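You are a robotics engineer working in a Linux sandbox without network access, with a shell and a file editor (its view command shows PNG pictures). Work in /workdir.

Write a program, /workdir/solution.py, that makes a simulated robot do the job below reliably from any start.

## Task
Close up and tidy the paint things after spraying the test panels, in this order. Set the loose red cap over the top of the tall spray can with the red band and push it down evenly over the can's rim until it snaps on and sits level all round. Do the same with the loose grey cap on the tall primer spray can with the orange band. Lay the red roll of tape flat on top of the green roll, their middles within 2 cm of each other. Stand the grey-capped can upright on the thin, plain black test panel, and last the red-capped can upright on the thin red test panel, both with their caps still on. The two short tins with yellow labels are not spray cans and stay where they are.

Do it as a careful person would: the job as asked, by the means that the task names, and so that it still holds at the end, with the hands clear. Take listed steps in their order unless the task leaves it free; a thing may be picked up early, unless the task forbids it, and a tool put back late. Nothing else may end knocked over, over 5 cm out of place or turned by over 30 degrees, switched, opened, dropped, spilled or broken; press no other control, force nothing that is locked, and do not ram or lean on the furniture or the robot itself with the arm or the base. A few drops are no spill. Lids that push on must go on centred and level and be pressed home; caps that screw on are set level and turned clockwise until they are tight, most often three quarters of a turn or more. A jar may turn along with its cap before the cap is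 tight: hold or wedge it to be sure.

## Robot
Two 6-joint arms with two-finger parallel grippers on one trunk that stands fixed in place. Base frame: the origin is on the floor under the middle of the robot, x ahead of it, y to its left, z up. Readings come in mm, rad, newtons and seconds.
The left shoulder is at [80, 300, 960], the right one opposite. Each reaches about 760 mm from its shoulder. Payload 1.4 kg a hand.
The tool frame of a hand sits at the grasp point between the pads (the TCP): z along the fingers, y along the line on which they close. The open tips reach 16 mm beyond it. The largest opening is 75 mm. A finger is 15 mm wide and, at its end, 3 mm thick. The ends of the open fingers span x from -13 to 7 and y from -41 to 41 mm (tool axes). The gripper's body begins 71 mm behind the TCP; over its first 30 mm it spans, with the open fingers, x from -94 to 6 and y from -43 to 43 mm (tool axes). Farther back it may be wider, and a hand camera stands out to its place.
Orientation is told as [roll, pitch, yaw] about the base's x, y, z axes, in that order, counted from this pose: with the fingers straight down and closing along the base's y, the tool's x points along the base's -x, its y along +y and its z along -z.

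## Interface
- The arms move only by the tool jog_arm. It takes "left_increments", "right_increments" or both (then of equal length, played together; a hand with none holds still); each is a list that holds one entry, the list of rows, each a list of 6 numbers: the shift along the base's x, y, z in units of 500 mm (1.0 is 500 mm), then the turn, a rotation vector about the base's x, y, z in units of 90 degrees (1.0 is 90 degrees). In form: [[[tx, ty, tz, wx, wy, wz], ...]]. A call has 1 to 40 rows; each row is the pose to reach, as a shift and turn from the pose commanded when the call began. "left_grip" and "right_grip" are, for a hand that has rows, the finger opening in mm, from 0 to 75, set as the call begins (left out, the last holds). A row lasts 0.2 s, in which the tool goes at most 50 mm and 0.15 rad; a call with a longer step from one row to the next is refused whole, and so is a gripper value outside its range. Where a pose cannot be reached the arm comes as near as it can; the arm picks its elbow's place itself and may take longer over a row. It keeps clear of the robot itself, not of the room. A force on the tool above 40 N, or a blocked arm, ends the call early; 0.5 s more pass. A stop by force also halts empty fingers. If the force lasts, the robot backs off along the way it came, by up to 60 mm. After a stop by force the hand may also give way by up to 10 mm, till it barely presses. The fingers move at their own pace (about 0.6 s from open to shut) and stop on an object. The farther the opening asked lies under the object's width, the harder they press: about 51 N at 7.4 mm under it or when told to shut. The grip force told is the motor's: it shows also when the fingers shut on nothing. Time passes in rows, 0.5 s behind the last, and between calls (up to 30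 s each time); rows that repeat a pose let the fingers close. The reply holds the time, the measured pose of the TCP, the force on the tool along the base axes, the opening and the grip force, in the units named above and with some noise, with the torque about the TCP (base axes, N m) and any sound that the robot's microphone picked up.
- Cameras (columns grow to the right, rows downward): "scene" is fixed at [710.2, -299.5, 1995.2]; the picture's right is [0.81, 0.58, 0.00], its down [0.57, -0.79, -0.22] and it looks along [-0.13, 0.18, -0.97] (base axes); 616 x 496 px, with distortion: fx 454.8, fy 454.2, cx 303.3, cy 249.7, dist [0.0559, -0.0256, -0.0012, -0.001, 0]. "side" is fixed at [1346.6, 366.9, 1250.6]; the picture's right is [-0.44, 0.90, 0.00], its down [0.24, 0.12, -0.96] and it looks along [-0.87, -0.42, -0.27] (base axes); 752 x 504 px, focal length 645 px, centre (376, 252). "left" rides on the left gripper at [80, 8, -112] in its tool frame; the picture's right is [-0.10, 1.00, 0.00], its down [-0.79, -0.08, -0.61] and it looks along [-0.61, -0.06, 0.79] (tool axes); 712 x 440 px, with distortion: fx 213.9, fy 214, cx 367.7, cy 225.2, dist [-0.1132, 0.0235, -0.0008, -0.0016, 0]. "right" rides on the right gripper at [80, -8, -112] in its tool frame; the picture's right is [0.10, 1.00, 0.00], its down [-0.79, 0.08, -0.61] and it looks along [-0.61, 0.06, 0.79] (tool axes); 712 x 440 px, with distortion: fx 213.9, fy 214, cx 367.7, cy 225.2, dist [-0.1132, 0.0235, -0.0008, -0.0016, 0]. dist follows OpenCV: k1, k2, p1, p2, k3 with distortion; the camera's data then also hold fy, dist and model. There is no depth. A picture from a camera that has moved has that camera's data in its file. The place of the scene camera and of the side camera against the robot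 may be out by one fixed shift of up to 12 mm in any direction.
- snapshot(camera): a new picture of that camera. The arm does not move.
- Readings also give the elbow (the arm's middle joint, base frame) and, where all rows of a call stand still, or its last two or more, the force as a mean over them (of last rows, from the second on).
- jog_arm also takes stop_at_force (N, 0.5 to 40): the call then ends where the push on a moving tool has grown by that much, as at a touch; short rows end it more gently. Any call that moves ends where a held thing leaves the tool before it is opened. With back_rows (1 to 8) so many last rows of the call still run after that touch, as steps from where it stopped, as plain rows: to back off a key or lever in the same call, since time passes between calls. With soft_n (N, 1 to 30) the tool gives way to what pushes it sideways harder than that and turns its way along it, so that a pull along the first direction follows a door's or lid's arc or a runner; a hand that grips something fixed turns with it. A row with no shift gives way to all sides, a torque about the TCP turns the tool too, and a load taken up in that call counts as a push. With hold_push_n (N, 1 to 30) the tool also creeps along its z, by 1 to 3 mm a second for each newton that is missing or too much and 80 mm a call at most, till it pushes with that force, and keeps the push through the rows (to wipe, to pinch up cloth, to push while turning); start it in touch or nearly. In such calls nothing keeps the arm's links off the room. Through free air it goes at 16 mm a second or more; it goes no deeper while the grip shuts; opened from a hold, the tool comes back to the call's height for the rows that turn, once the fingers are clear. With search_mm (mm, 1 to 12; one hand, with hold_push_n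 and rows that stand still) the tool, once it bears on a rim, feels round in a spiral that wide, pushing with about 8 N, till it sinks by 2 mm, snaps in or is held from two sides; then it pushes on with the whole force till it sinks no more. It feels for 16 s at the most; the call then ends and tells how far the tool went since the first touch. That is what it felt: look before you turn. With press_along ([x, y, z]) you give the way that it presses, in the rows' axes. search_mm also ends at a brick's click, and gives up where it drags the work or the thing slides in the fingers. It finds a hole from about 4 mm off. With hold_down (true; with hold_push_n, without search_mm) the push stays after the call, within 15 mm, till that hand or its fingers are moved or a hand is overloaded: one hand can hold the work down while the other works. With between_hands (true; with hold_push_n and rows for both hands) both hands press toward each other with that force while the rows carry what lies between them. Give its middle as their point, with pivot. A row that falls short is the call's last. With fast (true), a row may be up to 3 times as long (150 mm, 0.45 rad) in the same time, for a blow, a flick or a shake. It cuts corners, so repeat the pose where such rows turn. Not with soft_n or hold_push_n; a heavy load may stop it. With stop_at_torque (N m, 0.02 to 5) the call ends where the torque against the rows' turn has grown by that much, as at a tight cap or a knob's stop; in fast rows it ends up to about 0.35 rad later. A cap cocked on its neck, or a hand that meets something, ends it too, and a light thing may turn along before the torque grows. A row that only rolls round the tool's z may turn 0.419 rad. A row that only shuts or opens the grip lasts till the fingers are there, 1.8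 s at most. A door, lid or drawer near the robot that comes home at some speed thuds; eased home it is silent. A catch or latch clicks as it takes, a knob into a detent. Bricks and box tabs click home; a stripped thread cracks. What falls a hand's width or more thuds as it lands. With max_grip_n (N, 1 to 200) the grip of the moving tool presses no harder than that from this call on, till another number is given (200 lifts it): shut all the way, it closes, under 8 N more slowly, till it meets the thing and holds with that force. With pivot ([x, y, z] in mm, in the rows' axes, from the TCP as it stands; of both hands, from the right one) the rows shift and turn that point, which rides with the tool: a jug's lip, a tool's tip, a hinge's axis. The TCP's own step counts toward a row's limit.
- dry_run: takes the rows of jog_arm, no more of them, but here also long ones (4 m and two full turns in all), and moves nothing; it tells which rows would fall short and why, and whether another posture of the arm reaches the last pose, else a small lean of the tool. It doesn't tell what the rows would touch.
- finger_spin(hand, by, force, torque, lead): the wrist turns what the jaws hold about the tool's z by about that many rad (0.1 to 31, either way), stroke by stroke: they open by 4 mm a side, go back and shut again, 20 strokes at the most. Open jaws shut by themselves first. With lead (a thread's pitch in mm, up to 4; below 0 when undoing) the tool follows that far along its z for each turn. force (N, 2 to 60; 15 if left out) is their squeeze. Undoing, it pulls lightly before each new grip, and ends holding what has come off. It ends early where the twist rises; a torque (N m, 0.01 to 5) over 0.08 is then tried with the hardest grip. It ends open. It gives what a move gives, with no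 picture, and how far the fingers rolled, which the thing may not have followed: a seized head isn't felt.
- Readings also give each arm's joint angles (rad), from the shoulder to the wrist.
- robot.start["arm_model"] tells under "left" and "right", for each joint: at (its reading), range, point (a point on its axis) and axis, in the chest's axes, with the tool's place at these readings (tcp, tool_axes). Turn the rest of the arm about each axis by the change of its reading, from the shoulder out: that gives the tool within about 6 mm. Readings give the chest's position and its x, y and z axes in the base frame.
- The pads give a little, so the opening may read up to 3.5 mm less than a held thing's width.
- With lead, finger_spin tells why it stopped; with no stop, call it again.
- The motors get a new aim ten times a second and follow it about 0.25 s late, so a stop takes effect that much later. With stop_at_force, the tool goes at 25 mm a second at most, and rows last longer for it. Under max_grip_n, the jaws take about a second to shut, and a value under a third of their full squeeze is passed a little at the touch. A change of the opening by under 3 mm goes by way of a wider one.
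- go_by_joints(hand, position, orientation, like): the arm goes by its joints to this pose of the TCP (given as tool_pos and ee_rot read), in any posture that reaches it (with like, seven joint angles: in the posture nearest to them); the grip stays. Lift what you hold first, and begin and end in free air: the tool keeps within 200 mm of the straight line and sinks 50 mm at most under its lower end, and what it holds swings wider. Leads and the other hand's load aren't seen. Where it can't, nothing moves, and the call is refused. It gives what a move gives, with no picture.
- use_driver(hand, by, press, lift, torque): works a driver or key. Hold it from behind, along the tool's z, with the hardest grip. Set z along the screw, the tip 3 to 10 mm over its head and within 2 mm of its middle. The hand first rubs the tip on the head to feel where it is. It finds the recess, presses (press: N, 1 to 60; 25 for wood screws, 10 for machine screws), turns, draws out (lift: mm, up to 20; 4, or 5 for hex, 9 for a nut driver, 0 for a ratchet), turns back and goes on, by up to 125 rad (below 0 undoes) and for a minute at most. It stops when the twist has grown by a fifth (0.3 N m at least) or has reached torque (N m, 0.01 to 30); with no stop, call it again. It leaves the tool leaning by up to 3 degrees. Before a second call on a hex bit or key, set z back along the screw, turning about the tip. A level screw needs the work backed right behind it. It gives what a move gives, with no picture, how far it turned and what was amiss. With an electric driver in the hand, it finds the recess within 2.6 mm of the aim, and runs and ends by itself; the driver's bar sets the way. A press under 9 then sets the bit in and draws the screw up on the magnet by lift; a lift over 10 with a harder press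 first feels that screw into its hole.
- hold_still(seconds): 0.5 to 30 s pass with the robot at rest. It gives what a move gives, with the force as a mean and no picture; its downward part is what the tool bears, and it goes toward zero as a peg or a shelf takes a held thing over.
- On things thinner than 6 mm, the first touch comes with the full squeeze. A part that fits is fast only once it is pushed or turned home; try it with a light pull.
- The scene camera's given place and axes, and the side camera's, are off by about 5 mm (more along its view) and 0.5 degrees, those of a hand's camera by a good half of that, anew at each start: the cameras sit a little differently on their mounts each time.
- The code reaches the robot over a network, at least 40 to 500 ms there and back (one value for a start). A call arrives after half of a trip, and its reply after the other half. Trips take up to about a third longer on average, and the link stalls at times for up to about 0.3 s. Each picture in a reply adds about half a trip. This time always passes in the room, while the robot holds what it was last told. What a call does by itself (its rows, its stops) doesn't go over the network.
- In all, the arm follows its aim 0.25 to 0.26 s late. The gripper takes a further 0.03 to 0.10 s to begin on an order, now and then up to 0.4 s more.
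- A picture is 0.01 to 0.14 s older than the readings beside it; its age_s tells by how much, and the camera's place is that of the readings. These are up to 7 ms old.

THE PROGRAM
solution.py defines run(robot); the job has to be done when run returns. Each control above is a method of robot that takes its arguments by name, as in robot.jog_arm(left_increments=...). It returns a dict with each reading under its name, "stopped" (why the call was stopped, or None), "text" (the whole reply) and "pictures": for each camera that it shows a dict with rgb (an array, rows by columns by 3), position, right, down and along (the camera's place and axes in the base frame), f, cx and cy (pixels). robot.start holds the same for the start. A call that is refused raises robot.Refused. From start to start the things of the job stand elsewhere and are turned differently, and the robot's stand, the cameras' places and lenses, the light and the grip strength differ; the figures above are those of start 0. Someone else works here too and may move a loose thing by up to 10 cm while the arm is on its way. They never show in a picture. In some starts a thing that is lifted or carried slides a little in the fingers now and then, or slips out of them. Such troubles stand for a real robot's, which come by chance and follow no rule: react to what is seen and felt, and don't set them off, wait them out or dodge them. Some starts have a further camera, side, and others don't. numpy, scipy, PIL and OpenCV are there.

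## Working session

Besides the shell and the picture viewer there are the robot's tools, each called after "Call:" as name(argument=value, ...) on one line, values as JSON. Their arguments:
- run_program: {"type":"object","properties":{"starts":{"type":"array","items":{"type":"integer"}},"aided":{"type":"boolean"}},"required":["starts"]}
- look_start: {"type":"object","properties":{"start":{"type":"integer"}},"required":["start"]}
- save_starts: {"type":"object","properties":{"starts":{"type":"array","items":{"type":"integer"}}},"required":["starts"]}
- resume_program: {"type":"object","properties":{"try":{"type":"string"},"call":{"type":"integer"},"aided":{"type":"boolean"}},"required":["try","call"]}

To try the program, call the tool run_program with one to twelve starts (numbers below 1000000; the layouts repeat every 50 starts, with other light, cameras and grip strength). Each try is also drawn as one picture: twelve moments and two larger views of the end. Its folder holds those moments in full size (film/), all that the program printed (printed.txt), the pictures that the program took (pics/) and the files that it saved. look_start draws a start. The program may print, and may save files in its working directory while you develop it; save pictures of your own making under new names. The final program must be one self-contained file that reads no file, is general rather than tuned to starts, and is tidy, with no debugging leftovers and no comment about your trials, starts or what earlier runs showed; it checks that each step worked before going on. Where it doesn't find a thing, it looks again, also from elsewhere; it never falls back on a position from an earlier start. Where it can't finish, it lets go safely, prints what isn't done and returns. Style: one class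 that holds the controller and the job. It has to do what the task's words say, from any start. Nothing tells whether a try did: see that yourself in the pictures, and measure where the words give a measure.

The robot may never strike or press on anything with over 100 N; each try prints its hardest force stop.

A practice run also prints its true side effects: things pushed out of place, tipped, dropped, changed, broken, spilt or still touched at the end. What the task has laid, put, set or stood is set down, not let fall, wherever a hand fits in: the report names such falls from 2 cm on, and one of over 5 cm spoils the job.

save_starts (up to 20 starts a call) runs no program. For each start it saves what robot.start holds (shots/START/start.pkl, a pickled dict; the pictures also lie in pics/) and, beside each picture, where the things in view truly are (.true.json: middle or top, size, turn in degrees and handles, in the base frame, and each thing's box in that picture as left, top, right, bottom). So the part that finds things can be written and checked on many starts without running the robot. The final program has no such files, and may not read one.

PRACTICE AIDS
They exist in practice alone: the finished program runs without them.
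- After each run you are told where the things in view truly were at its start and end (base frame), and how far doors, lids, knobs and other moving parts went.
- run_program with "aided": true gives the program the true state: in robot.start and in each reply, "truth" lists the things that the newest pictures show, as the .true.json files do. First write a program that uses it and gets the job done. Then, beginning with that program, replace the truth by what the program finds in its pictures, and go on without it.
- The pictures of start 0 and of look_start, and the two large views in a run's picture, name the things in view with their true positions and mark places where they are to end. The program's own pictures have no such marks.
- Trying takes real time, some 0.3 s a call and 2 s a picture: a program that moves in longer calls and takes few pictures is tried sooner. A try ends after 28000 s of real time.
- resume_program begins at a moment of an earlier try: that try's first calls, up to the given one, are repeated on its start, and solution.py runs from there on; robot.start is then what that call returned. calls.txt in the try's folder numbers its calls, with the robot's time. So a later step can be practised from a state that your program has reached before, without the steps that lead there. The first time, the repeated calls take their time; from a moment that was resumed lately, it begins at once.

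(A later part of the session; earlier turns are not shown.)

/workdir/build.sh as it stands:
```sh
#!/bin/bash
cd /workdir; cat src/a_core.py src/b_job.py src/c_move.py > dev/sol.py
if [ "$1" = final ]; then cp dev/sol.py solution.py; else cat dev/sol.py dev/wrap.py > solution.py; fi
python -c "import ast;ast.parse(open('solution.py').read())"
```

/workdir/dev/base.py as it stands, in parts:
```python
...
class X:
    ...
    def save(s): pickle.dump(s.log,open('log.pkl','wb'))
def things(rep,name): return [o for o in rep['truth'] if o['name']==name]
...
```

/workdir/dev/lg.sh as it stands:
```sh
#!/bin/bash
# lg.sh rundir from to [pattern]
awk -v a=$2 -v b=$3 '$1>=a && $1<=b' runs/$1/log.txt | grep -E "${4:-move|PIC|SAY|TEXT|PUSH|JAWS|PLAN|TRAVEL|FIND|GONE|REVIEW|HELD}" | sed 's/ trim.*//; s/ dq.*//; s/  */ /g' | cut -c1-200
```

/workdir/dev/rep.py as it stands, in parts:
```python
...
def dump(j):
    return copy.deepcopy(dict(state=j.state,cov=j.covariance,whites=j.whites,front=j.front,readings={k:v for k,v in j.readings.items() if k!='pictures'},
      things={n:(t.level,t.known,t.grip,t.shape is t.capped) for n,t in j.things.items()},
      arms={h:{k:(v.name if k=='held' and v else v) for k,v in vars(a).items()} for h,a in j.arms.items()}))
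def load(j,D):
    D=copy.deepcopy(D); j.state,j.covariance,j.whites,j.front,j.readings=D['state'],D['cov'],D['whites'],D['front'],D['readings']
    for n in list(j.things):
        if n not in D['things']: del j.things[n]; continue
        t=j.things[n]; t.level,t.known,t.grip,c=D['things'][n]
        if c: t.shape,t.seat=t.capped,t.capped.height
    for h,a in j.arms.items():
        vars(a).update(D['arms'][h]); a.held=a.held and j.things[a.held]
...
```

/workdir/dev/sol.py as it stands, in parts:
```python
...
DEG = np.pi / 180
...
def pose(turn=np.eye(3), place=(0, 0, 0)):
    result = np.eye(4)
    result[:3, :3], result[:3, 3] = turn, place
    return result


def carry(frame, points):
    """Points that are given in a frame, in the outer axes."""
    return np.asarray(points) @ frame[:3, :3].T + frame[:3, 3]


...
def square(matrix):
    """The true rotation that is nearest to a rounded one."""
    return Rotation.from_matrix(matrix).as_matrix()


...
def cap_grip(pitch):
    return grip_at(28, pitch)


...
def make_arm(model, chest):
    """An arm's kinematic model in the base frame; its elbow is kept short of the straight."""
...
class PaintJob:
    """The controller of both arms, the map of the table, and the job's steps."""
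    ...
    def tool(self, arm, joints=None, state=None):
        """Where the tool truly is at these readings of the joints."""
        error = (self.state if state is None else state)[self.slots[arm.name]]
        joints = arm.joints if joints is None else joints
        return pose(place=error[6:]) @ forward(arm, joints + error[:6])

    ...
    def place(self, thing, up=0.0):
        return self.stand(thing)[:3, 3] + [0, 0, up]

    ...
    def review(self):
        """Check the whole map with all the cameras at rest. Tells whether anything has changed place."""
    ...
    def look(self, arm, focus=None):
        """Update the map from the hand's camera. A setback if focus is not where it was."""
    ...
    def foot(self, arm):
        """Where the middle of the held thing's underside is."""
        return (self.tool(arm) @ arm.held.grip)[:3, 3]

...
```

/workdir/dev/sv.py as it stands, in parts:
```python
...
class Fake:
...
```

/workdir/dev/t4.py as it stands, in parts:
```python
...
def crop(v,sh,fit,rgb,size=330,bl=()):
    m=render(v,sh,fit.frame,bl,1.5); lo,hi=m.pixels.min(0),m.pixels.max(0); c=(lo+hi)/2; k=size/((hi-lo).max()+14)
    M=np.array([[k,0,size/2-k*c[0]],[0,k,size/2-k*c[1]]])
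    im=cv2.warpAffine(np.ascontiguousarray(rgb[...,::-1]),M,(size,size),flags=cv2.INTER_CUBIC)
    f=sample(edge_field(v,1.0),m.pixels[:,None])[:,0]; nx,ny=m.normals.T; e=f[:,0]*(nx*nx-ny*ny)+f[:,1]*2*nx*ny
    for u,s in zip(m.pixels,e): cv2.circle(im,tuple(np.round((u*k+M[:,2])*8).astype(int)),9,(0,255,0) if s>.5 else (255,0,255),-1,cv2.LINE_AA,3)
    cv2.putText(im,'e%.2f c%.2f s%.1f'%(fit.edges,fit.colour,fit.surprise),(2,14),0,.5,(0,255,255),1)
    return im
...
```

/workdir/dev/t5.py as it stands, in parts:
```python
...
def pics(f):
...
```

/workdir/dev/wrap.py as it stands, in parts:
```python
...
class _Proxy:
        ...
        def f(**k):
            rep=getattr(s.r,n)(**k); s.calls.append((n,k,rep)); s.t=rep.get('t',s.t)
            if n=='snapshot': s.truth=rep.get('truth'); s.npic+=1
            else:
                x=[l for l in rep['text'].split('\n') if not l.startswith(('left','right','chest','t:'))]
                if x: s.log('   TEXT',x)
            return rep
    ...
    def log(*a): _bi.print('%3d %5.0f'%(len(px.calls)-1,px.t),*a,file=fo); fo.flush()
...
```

View /workdir/view/a.png

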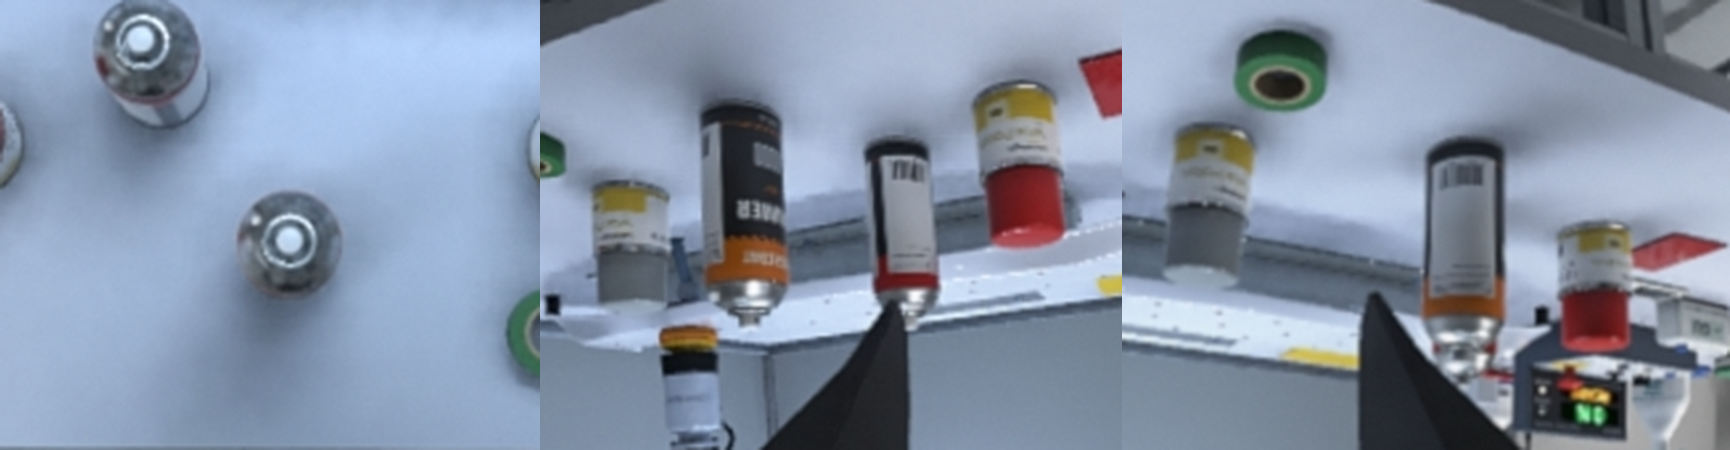

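Call:
run_program(starts=[100,129], aided=true)

```text
start 100: the program ran to its end; ended at 471 s after 210 calls; force stops 0; side effects: none; picture: runs/038_start100/film.png
truly, at the start (base frame, mm): spray can middle [714.0, 69.0, 939.0], turned 106.0 degrees; spray can middle [597.0, -19.0, 939.0], turned -171.0 degrees; insulating tape middle [533.0, -380.0, 859.0], turned 70.0 degrees; insulating tape middle [543.0, -201.0, 859.0], turned -98.0 degrees; paint test panel middle [653.0, -497.0, 852.0], turned -28.0 degrees; paint test panel middle [668.0, 305.0, 852.0], turned 6.0 degrees; small wax polish tin middle [670.0, -220.0, 886.0], turned -90.0 degrees; small wax polish tin middle [670.0, 200.0, 886.0], turned -90.0 degrees; lid middle [670.0, -220.0, 948.0], turned -90.0 degrees; lid middle [670.0, 200.0, 948.0], turned -90.0 degrees; calibration tile middle [770.0, 390.0, 854.0], turned -88.0 degrees; read button middle [785.0, 492.0, 919.0], slid to -0.0 (shut 0.0, open 3.0); gloss meter middle [785.0, 520.0, 883.0], turned -90.0 degrees
truly, at the end (base frame, mm): spray can middle [670.0, 305.0, 944.0], turned 126.0 degrees; spray can middle [654.0, -497.0, 944.0], turned 143.0 degrees; insulating tape middle [540.0, -201.0, 878.0], turned 95.0 degrees; insulating tape middle [543.0, -201.0, 859.0], turned -98.0 degrees; paint test panel middle [653.0, -497.0, 852.0], turned -28.0 degrees; paint test panel middle [668.0, 305.0, 852.0], turned 6.0 degrees; lid middle [670.0, 305.0, 1028.0], turned -81.0 degrees; small wax polish tin middle [670.0, -220.0, 886.0], turned -90.0 degrees; small wax polish tin middle [670.0, 200.0, 886.0], turned -90.0 degrees; lid middle [654.0, -497.0, 1028.0], turned -116.0 degrees
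truly, parts that move: read button slides from 0 (shut) to 3 (open) mm: -0 at the start, -0 to -0 on the way, -0 at the end; clear button slides from 0 (shut) to 3 (open) mm: -0 at the start, -0 to -0 on the way, -0 at the end; emergency stop slides from 0 (shut) to 6 (open) mm: 0 at the start, 0 to 0 on the way, 0 at the end; yellow backing plate turns from 0 (shut) to 360 (open) degrees: 0 at the start, 0 to 0 on the way, 0 at the end
189 Setback: the red tape is not seen where it was.

start 129: the program ran to its end; ended at 419 s after 197 calls; force stops 0; side effects: none; picture: runs/038_start129/film.png
truly, at the start (base frame, mm): spray can middle [693.0, -29.0, 939.0], turned 47.0 degrees; spray can middle [718.0, -167.0, 939.0], turned -4.0 degrees; insulating tape middle [582.0, -520.0, 859.0], turned -21.0 degrees; insulating tape middle [519.0, -292.0, 859.0], turned -162.0 degrees; paint test panel middle [680.0, -381.0, 852.0], turned -65.0 degrees; paint test panel middle [660.0, 400.0, 852.0], turned 90.0 degrees; small wax polish tin middle [670.0, -270.0, 886.0], turned -90.0 degrees; lid middle [670.0, -270.0, 948.0], turned -90.0 degrees; small wax polish tin middle [670.0, 150.0, 886.0], turned -90.0 degrees; lid middle [670.0, 150.0, 948.0], turned -90.0 degrees; calibration tile middle [770.0, 340.0, 854.0], turned -88.0 degrees; read button middle [785.0, 442.0, 919.0], slid to -0.0 (shut 0.0, open 3.0); gloss meter middle [785.0, 470.0, 883.0], turned -90.0 degrees
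truly, at the end (base frame, mm): spray can middle [663.0, 402.0, 944.0], turned 89.0 degrees; spray can middle [681.0, -382.0, 944.0], turned -22.0 degrees; insulating tape middle [518.0, -291.0, 878.0], turned -6.0 degrees; insulating tape middle [519.0, -292.0, 859.0], turned -162.0 degrees; paint test panel middle [680.0, -381.0, 852.0], turned -65.0 degrees; paint test panel middle [660.0, 400.0, 852.0], turned 90.0 degrees; lid middle [663.0, 402.0, 1028.0], turned -62.0 degrees; lid middle [681.0, -382.0, 1028.0], turned -100.0 degrees; small wax polish tin middle [670.0, -270.0, 886.0], turned -90.0 degrees; small wax polish tin middle [670.0, 150.0, 886.0], turned -90.0 degrees
truly, parts that move: read button slides from 0 (shut) to 3 (open) mm: -0 at the start, -0 to -0 on the way, -0 at the end; clear button slides from 0 (shut) to 3 (open) mm: -0 at the start, -0 to -0 on the way, -0 at the end; yellow backing plate turns from 0 (shut) to 360 (open) degrees: 0 at the start, 0 to 0 on the way, 0 at the end; lamp test button slides from 0 (shut) to 3 (open) mm: -0 at the start, -0 to -0 on the way, -0 at the end; emergency stop slides from 0 (shut) to 6 (open) mm: 0 at the start, 0 to 0 on the way, 0 at the end; zero button slides from 0 (shut) to 3 (open) mm: -0 at the start, -0 to -0 on the way, -0 at the end
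184 Setback: the red tape is not seen where it was.
```

```bash
cd /workdir; ./build.sh; cat runs/037_start100/pics/007_left.json | head -c 600; echo; grep -E "FIND|REGISTER" runs/038_start100/log.txt | head -24 | cut -c1-130; cat > dev/sv4.py <<'E'
"""first survey on the saved pictures of an unwrapped run (readings from a wrapped run of the same start)"""
import sys,json; sys.path.insert(0,'dev')
from sv import *
from PIL import Image
Fake.hold_still=lambda s,seconds:{}
def ld(d,n):
    p=json.load(open(f'{d}/pics/{n}.json')); p['rgb']=np.array(Image.open(f'{d}/pics/{n}.png').convert('RGB')); return p
if __name__=='__main__':
    fk=Fake(sys.argv[2]); fk.pics={c:ld(sys.argv[1],n) for c,n in(('scene','006_scene'),('left','007_left'),('right','008_right'))}
    j=PaintJob(fk); ev=j.evidence; ft=j.fits; last=[]
    def fits(t,v): r=ft(t,v); last[:]=r; return r
    def e(t,v):
        r=ev(t,v)
        if t.capped and r>0: print('   ',t.name,j.place(t)[:2],'%.2f'%r,['e%.2f c%.2f h%.1f'%(f.edges,f.colour,f.share) for f in last])
        return r
    j.fits=fits; j.evidence=e; j.review()
    for t in j.things.values(): print(t.name,t.known,j.place(t))
E
OMP_NUM_THREADS=1 python dev/sv4.py runs/037_start100 runs/038_start100
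```

```text
{"position": [213.8, 286.4, 1105.3], "right": [0.2018, 0.9766, 0.0746], "down": [0.0608, -0.0886, 0.9942], "along": [0.9775, -0.1961, -0.0773], "f": 213.9, "cx": 367.7, "cy": 225.2, "fy": 214.0, "dist": [-0.1132, 0.0235, -0.0008, -0.0016, 0], "model": "radial", "age_s": 0.03}
  6    16 FIND red cap True 0.00 [674.8 192.6 922. ] [ 4.8 -7.4] cpu 1.9
  6    16 FIND green tape True 0.00 [ 543.6 -211.7  850. ] [  0.6 -10.7] cpu 1.4
  6    16 FIND red tape True 0.00 [ 532.6 -391.7  850. ] [ -0.4 -11.7] cpu 1.5
  6    16 FIND red panel True 0.00 [673.1 295.1 850. ] [ 5.1 -9.9] cpu 5.2
  6    16 FIND black panel True 0.00 [ 651.7 -508.6  850. ] [ -1.3 -11.6] cpu 6.1
  6    16 FIND grey cap True 0.00 [ 671.2 -222.2  922. ] [ 1.2 -2.2] cpu 2.3
  6    16 REGISTER [ 0.2 -0.1  0.3 -1.2  0.8 -1.2] [ 0.1 -0.3 -0.1  4.1  0.6 -1.4] cpu 28.4
  6    16 FIND red cap True 0.00 [675.4 194.8 922. ] [ 5.4 -5.2] cpu 3.3
  6    16 FIND green tape True 0.00 [ 543.5 -204.9  850. ] [ 0.5 -3.9] cpu 2.0
  6    16 FIND red tape True 0.00 [ 531.5 -383.8  850. ] [-1.5 -3.8] cpu 2.8
  6    16 FIND red panel True 0.00 [674.  299.8 850. ] [ 6.  -5.2] cpu 6.6
  6    16 FIND black panel True 0.00 [ 650.  -502.2  850. ] [-3.  -5.2] cpu 7.4
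  6    16 FIND red can False 0.00 [  0.   0. 850.] None cpu 8.5
  6    16 FIND grey can True 0.00 [599.1 -23.1 850. ] [ 2.1 -4.1] cpu 2.7
  6    16 FIND grey cap True 0.00 [ 670.5 -219.5  922. ] [0.5 0.5] cpu 3.4
  6    16 FIND red can True 0.00 [716.8  63.9 850. ] [ 2.8 -5.1] cpu 6.3
 79   190 FIND red tape True 0.00 [ 598.5 -404.8  850. ] [-0.5 -2.8] cpu 2.9
    red can [718.2  63.5] 0.31 ['e0.71 c0.50 h1.0', 'e0.55 c0.94 h0.8', 'e0.27 c0.08 h0.8']
    red can [599.  -23.1] 0.41 ['e0.74 c0.50 h1.0', 'e0.57 c0.05 h1.0', 'e0.62 c0.04 h0.9']
    red can [598.2 -23. ] 0.40 ['e0.73 c0.50 h1.0', 'e0.56 c0.05 h1.0', 'e0.62 c0.04 h0.9']
    red can [717.  63.] 0.33 ['e0.54 c0.94 h0.9', 'e0.73 c0.50 h1.0', 'e0.25 c0.08 h0.8']
    red can [599. -23.] 0.40 ['e0.56 c0.05 h1.0', 'e0.74 c0.50 h1.0', 'e0.62 c0.04 h0.9']
    red can [599.  -23.1] 0.43 ['e0.63 c0.04 h0.9', 'e0.76 c0.50 h1.0', 'e0.57 c0.05 h1.0']
    grey can [718.3  63.9] 0.30 ['e0.72 c0.50 h1.0', 'e0.55 c0.06 h0.8']
    grey can [716.7  62.4] 0.31 ['e0.54 c0.06 h0.9', 'e0.73 c0.50 h1.0']
    grey can [716.2  61.9] 0.31 ['e0.73 c0.50 h1.0', 'e0.55 c0.06 h0.9']
    grey can [716.5  63.2] 0.31 ['e0.73 c0.50 h1.0', 'e0.55 c0.06 h0.9']
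    grey can [718.2  64.8] 0.30 ['e0.54 c0.06 h0.9', 'e0.72 c0.50 h1.0']
    grey can [717.6  64.2] 0.30 ['e0.72 c0.50 h1.0', 'e0.54 c0.06 h0.9']
red cap True [675.6 194.9 922. ]
green tape True [ 542.8 -203.2  850. ]
red tape True [ 530.7 -381.2  850. ]
red panel True [674.1 300.4 850. ]
black panel True [ 648.8 -499.   850. ]
red can True [599.  -22.4 850. ]
grey can True [716.5  63.2 850. ]
grey cap True [ 669.8 -219.2  922. ]
red cap's tin True [674.6 195.6 850. ]
grey cap's tin True [ 670.5 -225.4  850. ]
```

```bash
cd /workdir; dev/lg.sh 038_start129 20 45 "move|PUSH|TEXT|PLAN|JAWS" | grep -v "stops so far" | cut -c1-120; grep PLAN runs/038_start129/log.txt | cut -c1-90; python - <<'E'
import pickle,numpy as np,glob
calls=pickle.load(open('runs/038_start129/log.pkl','rb'))[0]
for i,(n,k,r) in enumerate(calls[:46]):
    if n=='jog_arm' and i>20: print(i,r['left_wrist_force'],np.round(r['left_joint angles'],2))
E
```

```text
 22 77 move l 1 [ 697.2 -24.1 1073.6] miss [ 0.3 -1.1 1.2] [-0.2 -0.5 -0.2] 
 24 80 move l 1 [ 697.6 -24.8 1047.6] miss [ 0.4 -0.8 -14.2] [ 0.8 1.5 -0.2] 
 25 82 move l 1 [ 697.6 -24.8 1047.6] miss [ 0.8 -0.6 2. ] [-0.1 -0.2 0.1] 
 26 83 move l 1 [ 697.6 -24.8 1047.6] miss [ 0.1 -0.3 3.3] [-0.3 -0.6 0.1] 
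 27 84 move l 1 [ 697.6 -24.8 1047.6] miss [-0.8 0.2 2.1] [-0. 0.1 -0.2] 
 29 86 move l 1 [ 697.7 -24.5 1047.6] miss [0.6 0.9 7.9] [-0.3 -0.6 0.1] 
 30 88 move l 1 [ 697.7 -24.5 1047.6] miss [-0.5 -0.5 -4.3] [0.1 0.2 0.1] 
 31 89 move l 1 [ 697.7 -24.5 1047.6] miss [-0.9 0.3 1.9] [0.1 0.1 0.1] 
 32 90 move l 1 [ 697.7 -24.5 1047.6] miss [ 1. -0.3 2.4] [-0.2 -0.2 -0.1] 
 34 93 move l 1 [ 697.8 -24.1 1047.6] miss [ 0.4 -0.1 -1. ] [0. 0.1 0.1] 
 36 97 move l 1 [ 697.5 -23.9 1025.6] miss [ 0.3 -1. 2.9] [-0.4 -0.8 -0.1] 
 37 98 PUSH (2,) 1.7 [ 697.9 -25.1 1026.8]
 38 104 TEXT ['heard: snap']
 38 104 PUSH (18, 0) 0.4 [ 696.2 -25.3 1026.4]
 39 105 PUSH (-2.2,) -2.2 [ 695.6 -25.4 1028.6]
 40 107 PUSH (0,) 1.5 [ 695.2 -26.5 1027.1]
 41 109 JAWS 75 74.8 [ 695.1 -25.7 1026.7]
 42 111 move l 2 [ 641.9 1.9 1061.7] miss [ 1.3 0.9 -5.4] [0.3 0.2 0.1] 
 43 111 PLAN grey cap 20.0 right pitch 20 heading 3 cpu 0.4
 44 120 move l 1 [ 350. 260. 1090.] miss [0.7 1.3 7.7] [-0.6 -1. 0.2] 
 45 125 move r 1 [ 576.8 -271.5 1010. ] miss [ 0.1 -0.3 -1.1] [-0.1 0.7 0.1] 
  6    15 PLAN red cap 17.1 left pitch 11 heading -13 cpu 2.7
 43   111 PLAN grey cap 20.0 right pitch 20 heading 3 cpu 0.4
 73   171 PLAN red tape 25.6 right pitch 57 heading -22 cpu 0.3
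 86   194 PLAN red tape 26.8 right pitch 65 heading -14 cpu 0.2
111   238 PLAN grey can 23.9 right pitch 18 heading 12 cpu 0.1
150   316 PLAN red can 23.7 left pitch 18 heading -27 cpu 0.1
22 [-9.5, 4.9, -2.9] [0.5  0.9  0.   0.76 0.05 1.58 0.  ]
24 [5.4, -2.4, -0.2] [ 0.5   0.9   0.    0.88 -0.03  1.59  0.  ]
25 [11.3, -6.2, 0.3] [ 0.5   0.89  0.    0.87 -0.04  1.59  0.  ]
26 [8.1, -3.6, 1.3] [ 0.5   0.88  0.    0.89 -0.06  1.59  0.  ]
27 [-6.3, 3.6, -2.5] [ 0.5   0.88  0.    0.88 -0.04  1.58  0.01]
29 [2.1, -1.2, 1.2] [ 0.49  0.88  0.    0.87 -0.04  1.59  0.01]
30 [3.6, -2.3, 3.0] [ 0.5   0.88  0.    0.9  -0.06  1.6   0.01]
31 [-8.6, 3.3, -1.8] [ 0.49  0.88  0.    0.87 -0.04  1.6   0.01]
32 [-2.0, 1.5, 0.6] [ 0.49  0.89  0.    0.87 -0.04  1.59  0.01]
34 [-1.5, -0.5, -1.0] [ 0.49  0.89  0.    0.88 -0.04  1.59  0.01]
36 [6.9, -4.3, 2.1] [ 0.49  0.88  0.    0.98 -0.15  1.59  0.01]
37 [8.0, -4.7, 3.5] [ 0.49  0.88  0.    0.98 -0.15  1.59  0.01]
38 [-11.1, 6.0, -3.7] [ 0.49  0.87  0.    0.99 -0.15  1.59  0.01]
39 [5.2, -3.4, -0.7] [ 0.49  0.87  0.    0.98 -0.15  1.59  0.01]
40 [5.4, -3.3, 0.0] [ 0.5   0.87  0.    0.98 -0.14  1.59  0.01]
41 [-2.6, 0.7, -1.0] [ 0.49  0.87  0.    0.98 -0.14  1.59  0.01]
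42 [0.6, -0.7, -0.8] [ 0.49  0.58  0.    1.35 -0.21  1.59  0.01]
44 [0.2, -1.3, -3.7] [ 0.15 -0.5   0.    1.91  0.83  1.57  0.02]
45 [0.3, -0.9, -1.8] [ 0.15 -0.5   0.    1.91  0.83  1.57  0.02]
```

```bash
cd /workdir; python - <<'E'
from PIL import Image
import json
ims=[]
for n in ('022','026','030','035','040','045','051'):
    p=json.load(open(f'runs/037_start129/pics/{n}_left.json')); print(n,p['position'],p['along'])
    if n!='022':
        im=Image.open(f'runs/037_start129/pics/{n}_left.png').crop((270,60,440,330)); ims.append(im.resize((255,405),Image.LANCZOS))
o=Image.new('RGB',(sum(i.width for i in ims),405)); x=0
for i in ims: o.paste(i,(x,0)); x+=i.width
o.save('view/a.png')
E
for k in "red can" "grey can"; do for c in s l r; do echo -n "$k $c: "; cat runs/03[456]*/log.txt | grep -E "     $k +$c ok" | sed 's/.* c\([0-9.]*\) s.*/\1/' | sort -n | awk '{a[NR]=$1} END{print NR,a[1],a[int(NR*.003)+1],a[int(NR*.01)+1],a[int(NR*.05)],a[int(NR*.25)],a[int(NR*.5)]}'; done; done; grep -h "force on the tool" runs/0[23]*/log.txt | wc -l
```

```text
022 [546.7, 179.4, 925.4] [0.8394, -0.2617, 0.4764]
026 [542.4, 48.9, 1034.6] [0.7365, -0.4537, 0.5017]
red can s: 375 0.50 0.50 0.50 0.50 0.97 0.98
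red can l: 546 0.50 0.73 0.85 0.92 0.95 0.96
red can r: 549 0.50 0.50 0.50 0.50 0.94 0.97
grey can s: 374 0.24 0.24 0.40 0.50 0.50 0.97
grey can l: 336 0.50 0.50 0.56 0.89 0.96 0.96
grey can r: 771 0.50 0.50 0.50 0.50 0.93 0.96
2Traceback (most recent call last):
  File "<stdin>", line 5, in <module>
FileNotFoundError: [Errno 2] No such file or directory: 'runs/037_start129/pics/030_left.json'
```

View /workdir/view/a.png

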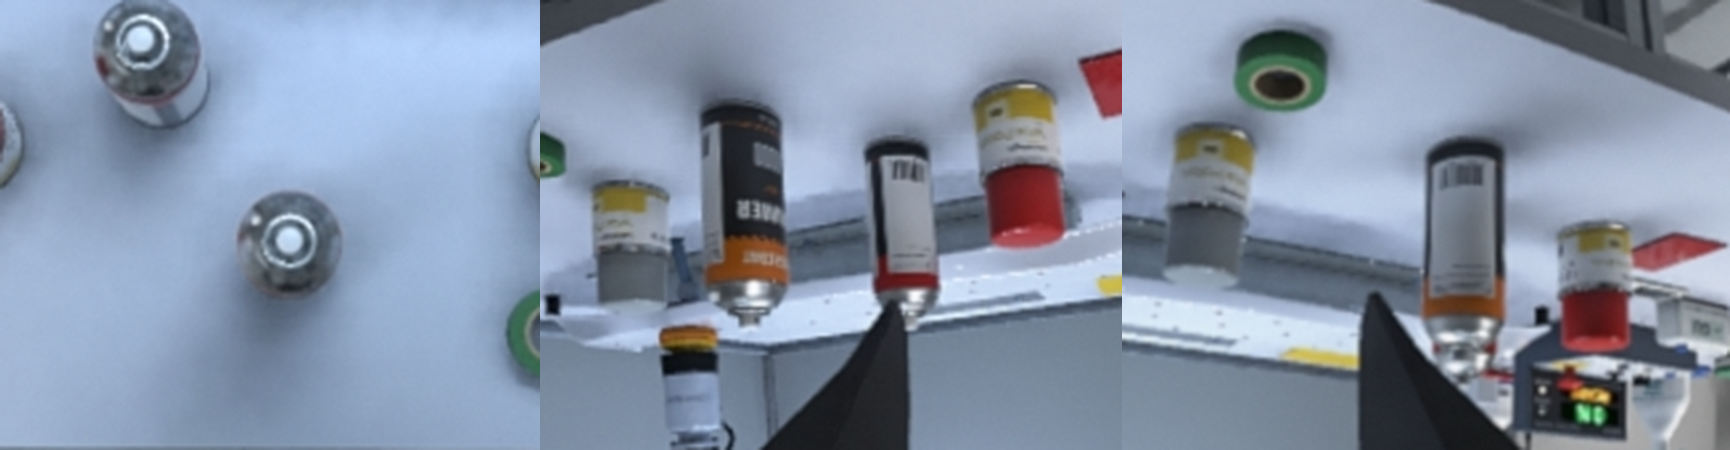

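```bash
cd /workdir; ls runs/037_start129/pics | grep left.png | head -20 | tr '\n' ' '; python - <<'E'
from PIL import Image
import json,glob
ims=[]
for f in sorted(glob.glob('runs/037_start129/pics/*_left.png'))[6:13]:
    p=json.load(open(f[:-3]+'json')); print(f[-12:],p['position'],p['along'])
    im=Image.open(f).crop((270,60,440,330)); ims.append(im.resize((221,351),Image.LANCZOS))
o=Image.new('RGB',(sum(i.width for i in ims),351)); x=0
for i in ims: o.paste(i,(x,0)); x+=i.width
o.save('view/a.png')
E
grep -l "force on the tool" runs/0[23]*/log.txt; grep -B6 "force on the tool" runs/0[23]*/log.txt | grep -v " ok e" | cut -c1-170 | head
```

```text
000_left.png 007_left.png 012_left.png 014_left.png 017_left.png 022_left.png 026_left.png 029_left.png 034_left.png 039_left.png 045_left.png 051_left.png 057_left.png 065_left.png 069_left.png 073_left.png 078_left.png 083_left.png 088_left.png 094_left.png 026_left.png [542.4, 48.9, 1034.6] [0.7365, -0.4537, 0.5017]
029_left.png [581.5, 28.7, 1023.9] [0.745, -0.451, 0.4914]
034_left.png [581.0, 29.9, 999.3] [0.7454, -0.4497, 0.492]
039_left.png [577.5, 31.6, 1010.5] [0.7771, -0.458, 0.4316]
045_left.png [579.2, 32.3, 1004.5] [0.7811, -0.46, 0.4223]
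051_left.png [581.0, 28.6, 1008.1] [0.7938, -0.4655, 0.3915]
057_left.png [583.4, 25.8, 1005.7] [0.7867, -0.4698, 0.4005]
runs/032_start28/log.txt
runs/032_start28/log.txt-128   672    TEXT ['stops so far: 69', 'stopped in row 10 (right hand): the arm was blocked; the commanded pose is now the measured one']
runs/032_start28/log.txt-128   672   move r 1 [ 651.9 -429.2  981.9] miss [ 16.2  -4.7 -29.6] [-2.  -8.8 -0.9]  trim [-18.1   7.   69.3  52.3 281.2  35.8]
runs/032_start28/log.txt-129   676    TEXT ['stops so far: 70', 'stopped in row 11 (right hand): the arm was blocked; the commanded pose is now the measured one']
runs/032_start28/log.txt-129   676   move r 1 [ 651.9 -429.2  981.9] miss [ 23.   -8.  -30.9] [ -2.7 -11.4  -1.2]  trim [-23.    9.2  58.7  64.2 326.4  37.8]
runs/032_start28/log.txt-130   680    TEXT ['stops so far: 71', 'stopped in row 12 (right hand): the arm was blocked; the commanded pose is now the measured one']
runs/032_start28/log.txt-130   680   move r 1 [ 651.9 -429.2  981.9] miss [ 30.3  -9.2 -31.1] [ -3.  -13.3  -1.5]  trim [-29.7  10.5  50.1  68.7 360.9  41.7]
runs/032_start28/log.txt:131   682    TEXT ['stops so far: 72, the hardest at 40 N', 'stopped in row 4 (right hand): the force on the tool passed its limit at 40 N (the r
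runs/032_start28/log.txt:131   682 SAY Setback: the right arm stopped in row 4 (right hand): the force on the tool passed its limit at 40 N (the readings are from after t
```

View /workdir/view/a.png

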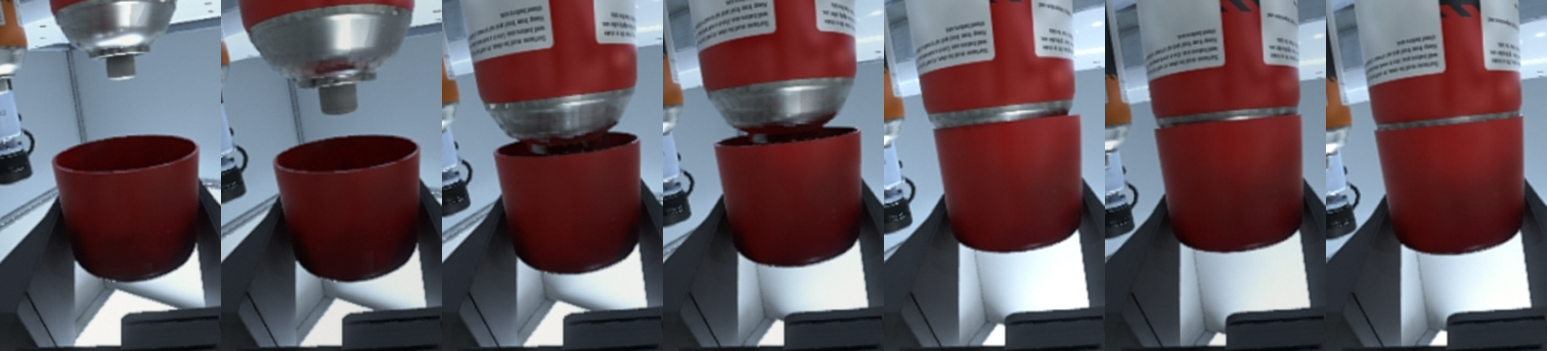

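```bash
cd /workdir; cat > dev/r129.py <<'E'
import sys; sys.path.insert(0,'dev')
from sv4 import *
import os
from rep import dump,load
d='runs/037_start129'; fk=Fake('runs/038_start129'); fk.pics={c:ld(d,n) for c,n in(('scene','006_scene'),('left','007_left'),('right','008_right'))}
j=PaintJob(fk)
if os.path.exists('/tmp/129.pkl'): load(j,pickle.load(open('/tmp/129.pkl','rb')))
else: j.review(); pickle.dump(dump(j),open('/tmp/129.pkl','wb'))
arm=j.arms['left']; cap,can=j.things['red cap'],j.things['red can']; al=j.align
def align(v,f=None):
    s=j.state[:9].copy(); n=[0]; tr=j.track
    def t(*a): n[0]+=1; return tr(*a)
    j.track=t; r=al(v,f); j.track=tr
    print('   tracks',n[0],' '.join('%s%s%.2f/%.1f'%(''.join(w[:2] for w in k.split()),'+' if x.good else '-',x.edges,x.share) for k,x in r.items() if x)); return r
j.align=align; j.review=lambda:False
for n in ('012','014','017','022','026','029','034','039','045','051'):
    fk.pics['left']=ld(d,n+'_left')
    if n=='022': cap.grip=cap_grip(11*DEG); arm.held=cap; j.readings['left_gripper_width']=64.0
    try: j.look(arm,cap if n<'022' else can if n>'022' else None)
    except Setback as e: print(e)
    T=j.tool(arm); print(n,'dq',j.state[:6]/DEG,'tool',T[:3,3],'pitch %.1f'%(-np.arcsin(T[2,2])/DEG),'can',j.place(can)[:2],*(('foot',j.foot(arm),'tilt',(T@cap.grip)[:2,2]/DEG,'grip',carry(cap.grip,[0,0,28]),cap.grip[:3,2]/DEG) if arm.held else ()),'q',np.round(arm.joints,2)*100)
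E
OMP_NUM_THREADS=1 python dev/r129.py
```

```text
   tracks 6 reca+0.79/1.0 recati+0.56/0.6 reca+0.63/1.0 grca+0.59/1.0
012 dq [-0.8 -0.1 -0.2  2.7 -0.5 -0.2] tool [ 581.6  180.3 1007.8] pitch 12.2 can [698.2 -25.4] q [ 25.  21. 208. -55. 158.  -1.]
   tracks 6 reca+0.83/0.7 recati+0.60/0.6 reca+0.58/1.0 grca+0.58/0.7
014 dq [-0.9 -0.1 -0.3  2.9 -0.7 -0.2] tool [616.9 167.8 984.9] pitch 11.1 can [698.2 -25.5] q [ 25.  38. 198. -64. 158.  -0.]
   tracks 6 reca+0.78/0.5 recati+0.64/0.8 reca+0.57/1.0 grca+0.68/0.6 grca+0.83/0.5
017 dq [-1.  -0.1 -0.2  2.8 -0.7 -0.2] tool [647.4 160.  961.9] pitch 11.0 can [698.5 -25.5] q [ 26.  53. 186. -67. 158.   1.]
   tracks 6 recati+0.59/0.4 reca+0.46/1.0 grca+0.64/0.5 grca+0.83/0.4
022 dq [-0.8 -0.1 -0.1  2.8 -0.5 -0.2] tool [674.9 151.6 975.9] pitch 11.8 can [698.4 -25.3] foot [673.5 151.8 947.1] tilt [ 0.7 -0.3] grip [ 1.  -0.2 -0.8] [-56.2   0.  -11. ] q [ 26.  59. 167. -53. 160.   0.]
   tracks 6 reca+0.58/0.4 grca+0.51/0.6 grca+0.60/0.8
026 dq [-0.8  0.2  0.1  2.2 -0.5 -0.6] tool [ 659.8   -5.7 1086.5] pitch 10.2 can [698.6 -25.3] foot [ 659.    -5.8 1057.6] tilt [-0.9  0.3] grip [ 1.1 -0.5 -1. ] [-56.2   0.3 -11. ] q [ 50.  65. 114.  -9. 158.   0.]
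   tracks 6 reca+0.62/0.4 grca+0.49/0.6 grca+0.72/0.6
029 dq [-0.7  0.3  0.3  2.  -0.5 -0.6] tool [ 700.2  -26.4 1073.6] pitch 10.9 can [698.7 -26.2] foot [ 699.   -26.3 1044.7] tilt [-0.3 -0. ] grip [ 1.1 -0.5 -1. ] [-56.2   0.4 -11.1] q [ 49.  92.  71.   8. 159.   0.]
   tracks 6 reca+0.66/0.4 grca+0.54/0.6 grca+0.71/0.7
034 dq [-0.6  0.3  0.3  2.  -0.5 -0.6] tool [ 699.2  -25.7 1048.7] pitch 10.9 can [698.5 -25.9] foot [ 700.1  -26.3 1016.8] tilt [-3.6  1.5] grip [ 4.  -0.3 -0.1] [-55.4   0.3 -14.6] q [ 49.  89.  86.  -4. 159.   0.]
   tracks 6 reca+0.63/0.4 grca+0.54/0.7 grca+0.72/0.7 grcati+0.73/0.4
039 dq [-0.6  0.3  0.4  2.1 -0.6 -0.7] tool [ 699.   -25.5 1051.4] pitch 14.9 can [698.7 -26. ] foot [ 698.2  -25.4 1016.4] tilt [0.2 0.1] grip [ 6.9 -0.2  1.1] [-55.4   0.2 -14.6] q [ 49.  95.  67.  16. 159.   1.]
   tracks 6 reca+0.66/0.3 grca+0.52/0.7 grca+0.72/0.7 grcati+0.69/0.5
045 dq [-0.6  0.3  0.4  2.1 -0.7 -0.7] tool [ 701.   -25.1 1043.3] pitch 15.6 can [698.9 -25.9] foot [ 701.3  -25.3 1002.3] tilt [-2.8  1.1] grip [12.9 -0.3  2.5] [-54.3  -0.1 -18.2] q [ 49.  97.  66.  16. 159.   1.]
   tracks 6 reca+0.62/0.3 grca-0.36/0.7 grca+0.63/0.7 grcati+0.60/0.6
051 dq [-0.7  0.6 -0.2  3.1 -1.1 -0.7] tool [ 701.9  -28.9 1040.3] pitch 18.2 can [699.8 -28.2] foot [699.8 -28.4 998.7] tilt [-0.1  0.7] grip [13.6 -0.2  2. ] [-54.3   0.1 -18.2] q [ 49. 111.  36.  35. 158.   2.]
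```

```bash
cd /workdir; OMP_NUM_THREADS=1 python - <<'E'
import sys; sys.path.insert(0,'dev')
from sol import *
import pickle,glob
D=[];lo=[]
for d in sorted(glob.glob('runs/03[4-6]_*')):
    calls=pickle.load(open(d+'/log.pkl','rb'))[0]; st=calls[0][2]
    lim=make_arm(st['arm_model']['left'],pose(square(np.array(st["chest axes"]).T),st["chest position"])).limits[2,0]; m=9
    for n,k,r in calls[1:]:
        if n=='jog_arm':
            h='left' if 'left_increments' in k else 'right'
            D.append((r[h+'_joint angles'][3]-lim,norm(r[h+'_wrist_force']))); m=min(m,D[-1][0])
    lo.append(round(m,2))
D=np.array(D); print('limit',lim,sorted(lo))
for a in np.arange(0,0.9,0.1):
    s=D[(D[:,0]>=a)&(D[:,0]<a+.1),1]
    if len(s): print('%.1f'%a,len(s),np.percentile(s,[50,95,100]).round(1))
E
```

```text
limit 0.3398968017776537 [np.float64(0.4), np.float64(0.41), np.float64(0.42), np.float64(0.43), np.float64(0.44), np.float64(0.47), np.float64(0.48), np.float64(0.5), np.float64(0.52), np.float64(0.53), np.float64(0.55), np.float64(0.57), np.float64(0.57), np.float64(0.59), np.float64(0.6), np.float64(0.6), np.float64(0.61), np.float64(0.65), np.float64(0.66), np.float64(0.66), np.float64(0.68), np.float64(0.68), np.float64(0.73), np.float64(0.74), np.float64(0.77), np.float64(0.82), np.float64(0.82), np.float64(0.88), np.float64(0.9), np.float64(0.93), np.float64(0.94), np.float64(0.96), np.float64(1.03), np.float64(1.11), np.float64(1.23), np.float64(1.42)]
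0.4 11 [10.2 15.5 16.9]
0.5 27 [ 7.3 14.1 16.1]
0.6 82 [ 6.7 13.4 15.7]
0.7 139 [ 5.1 12.4 14.8]
0.8 134 [ 4.3 11.5 13.2]
```

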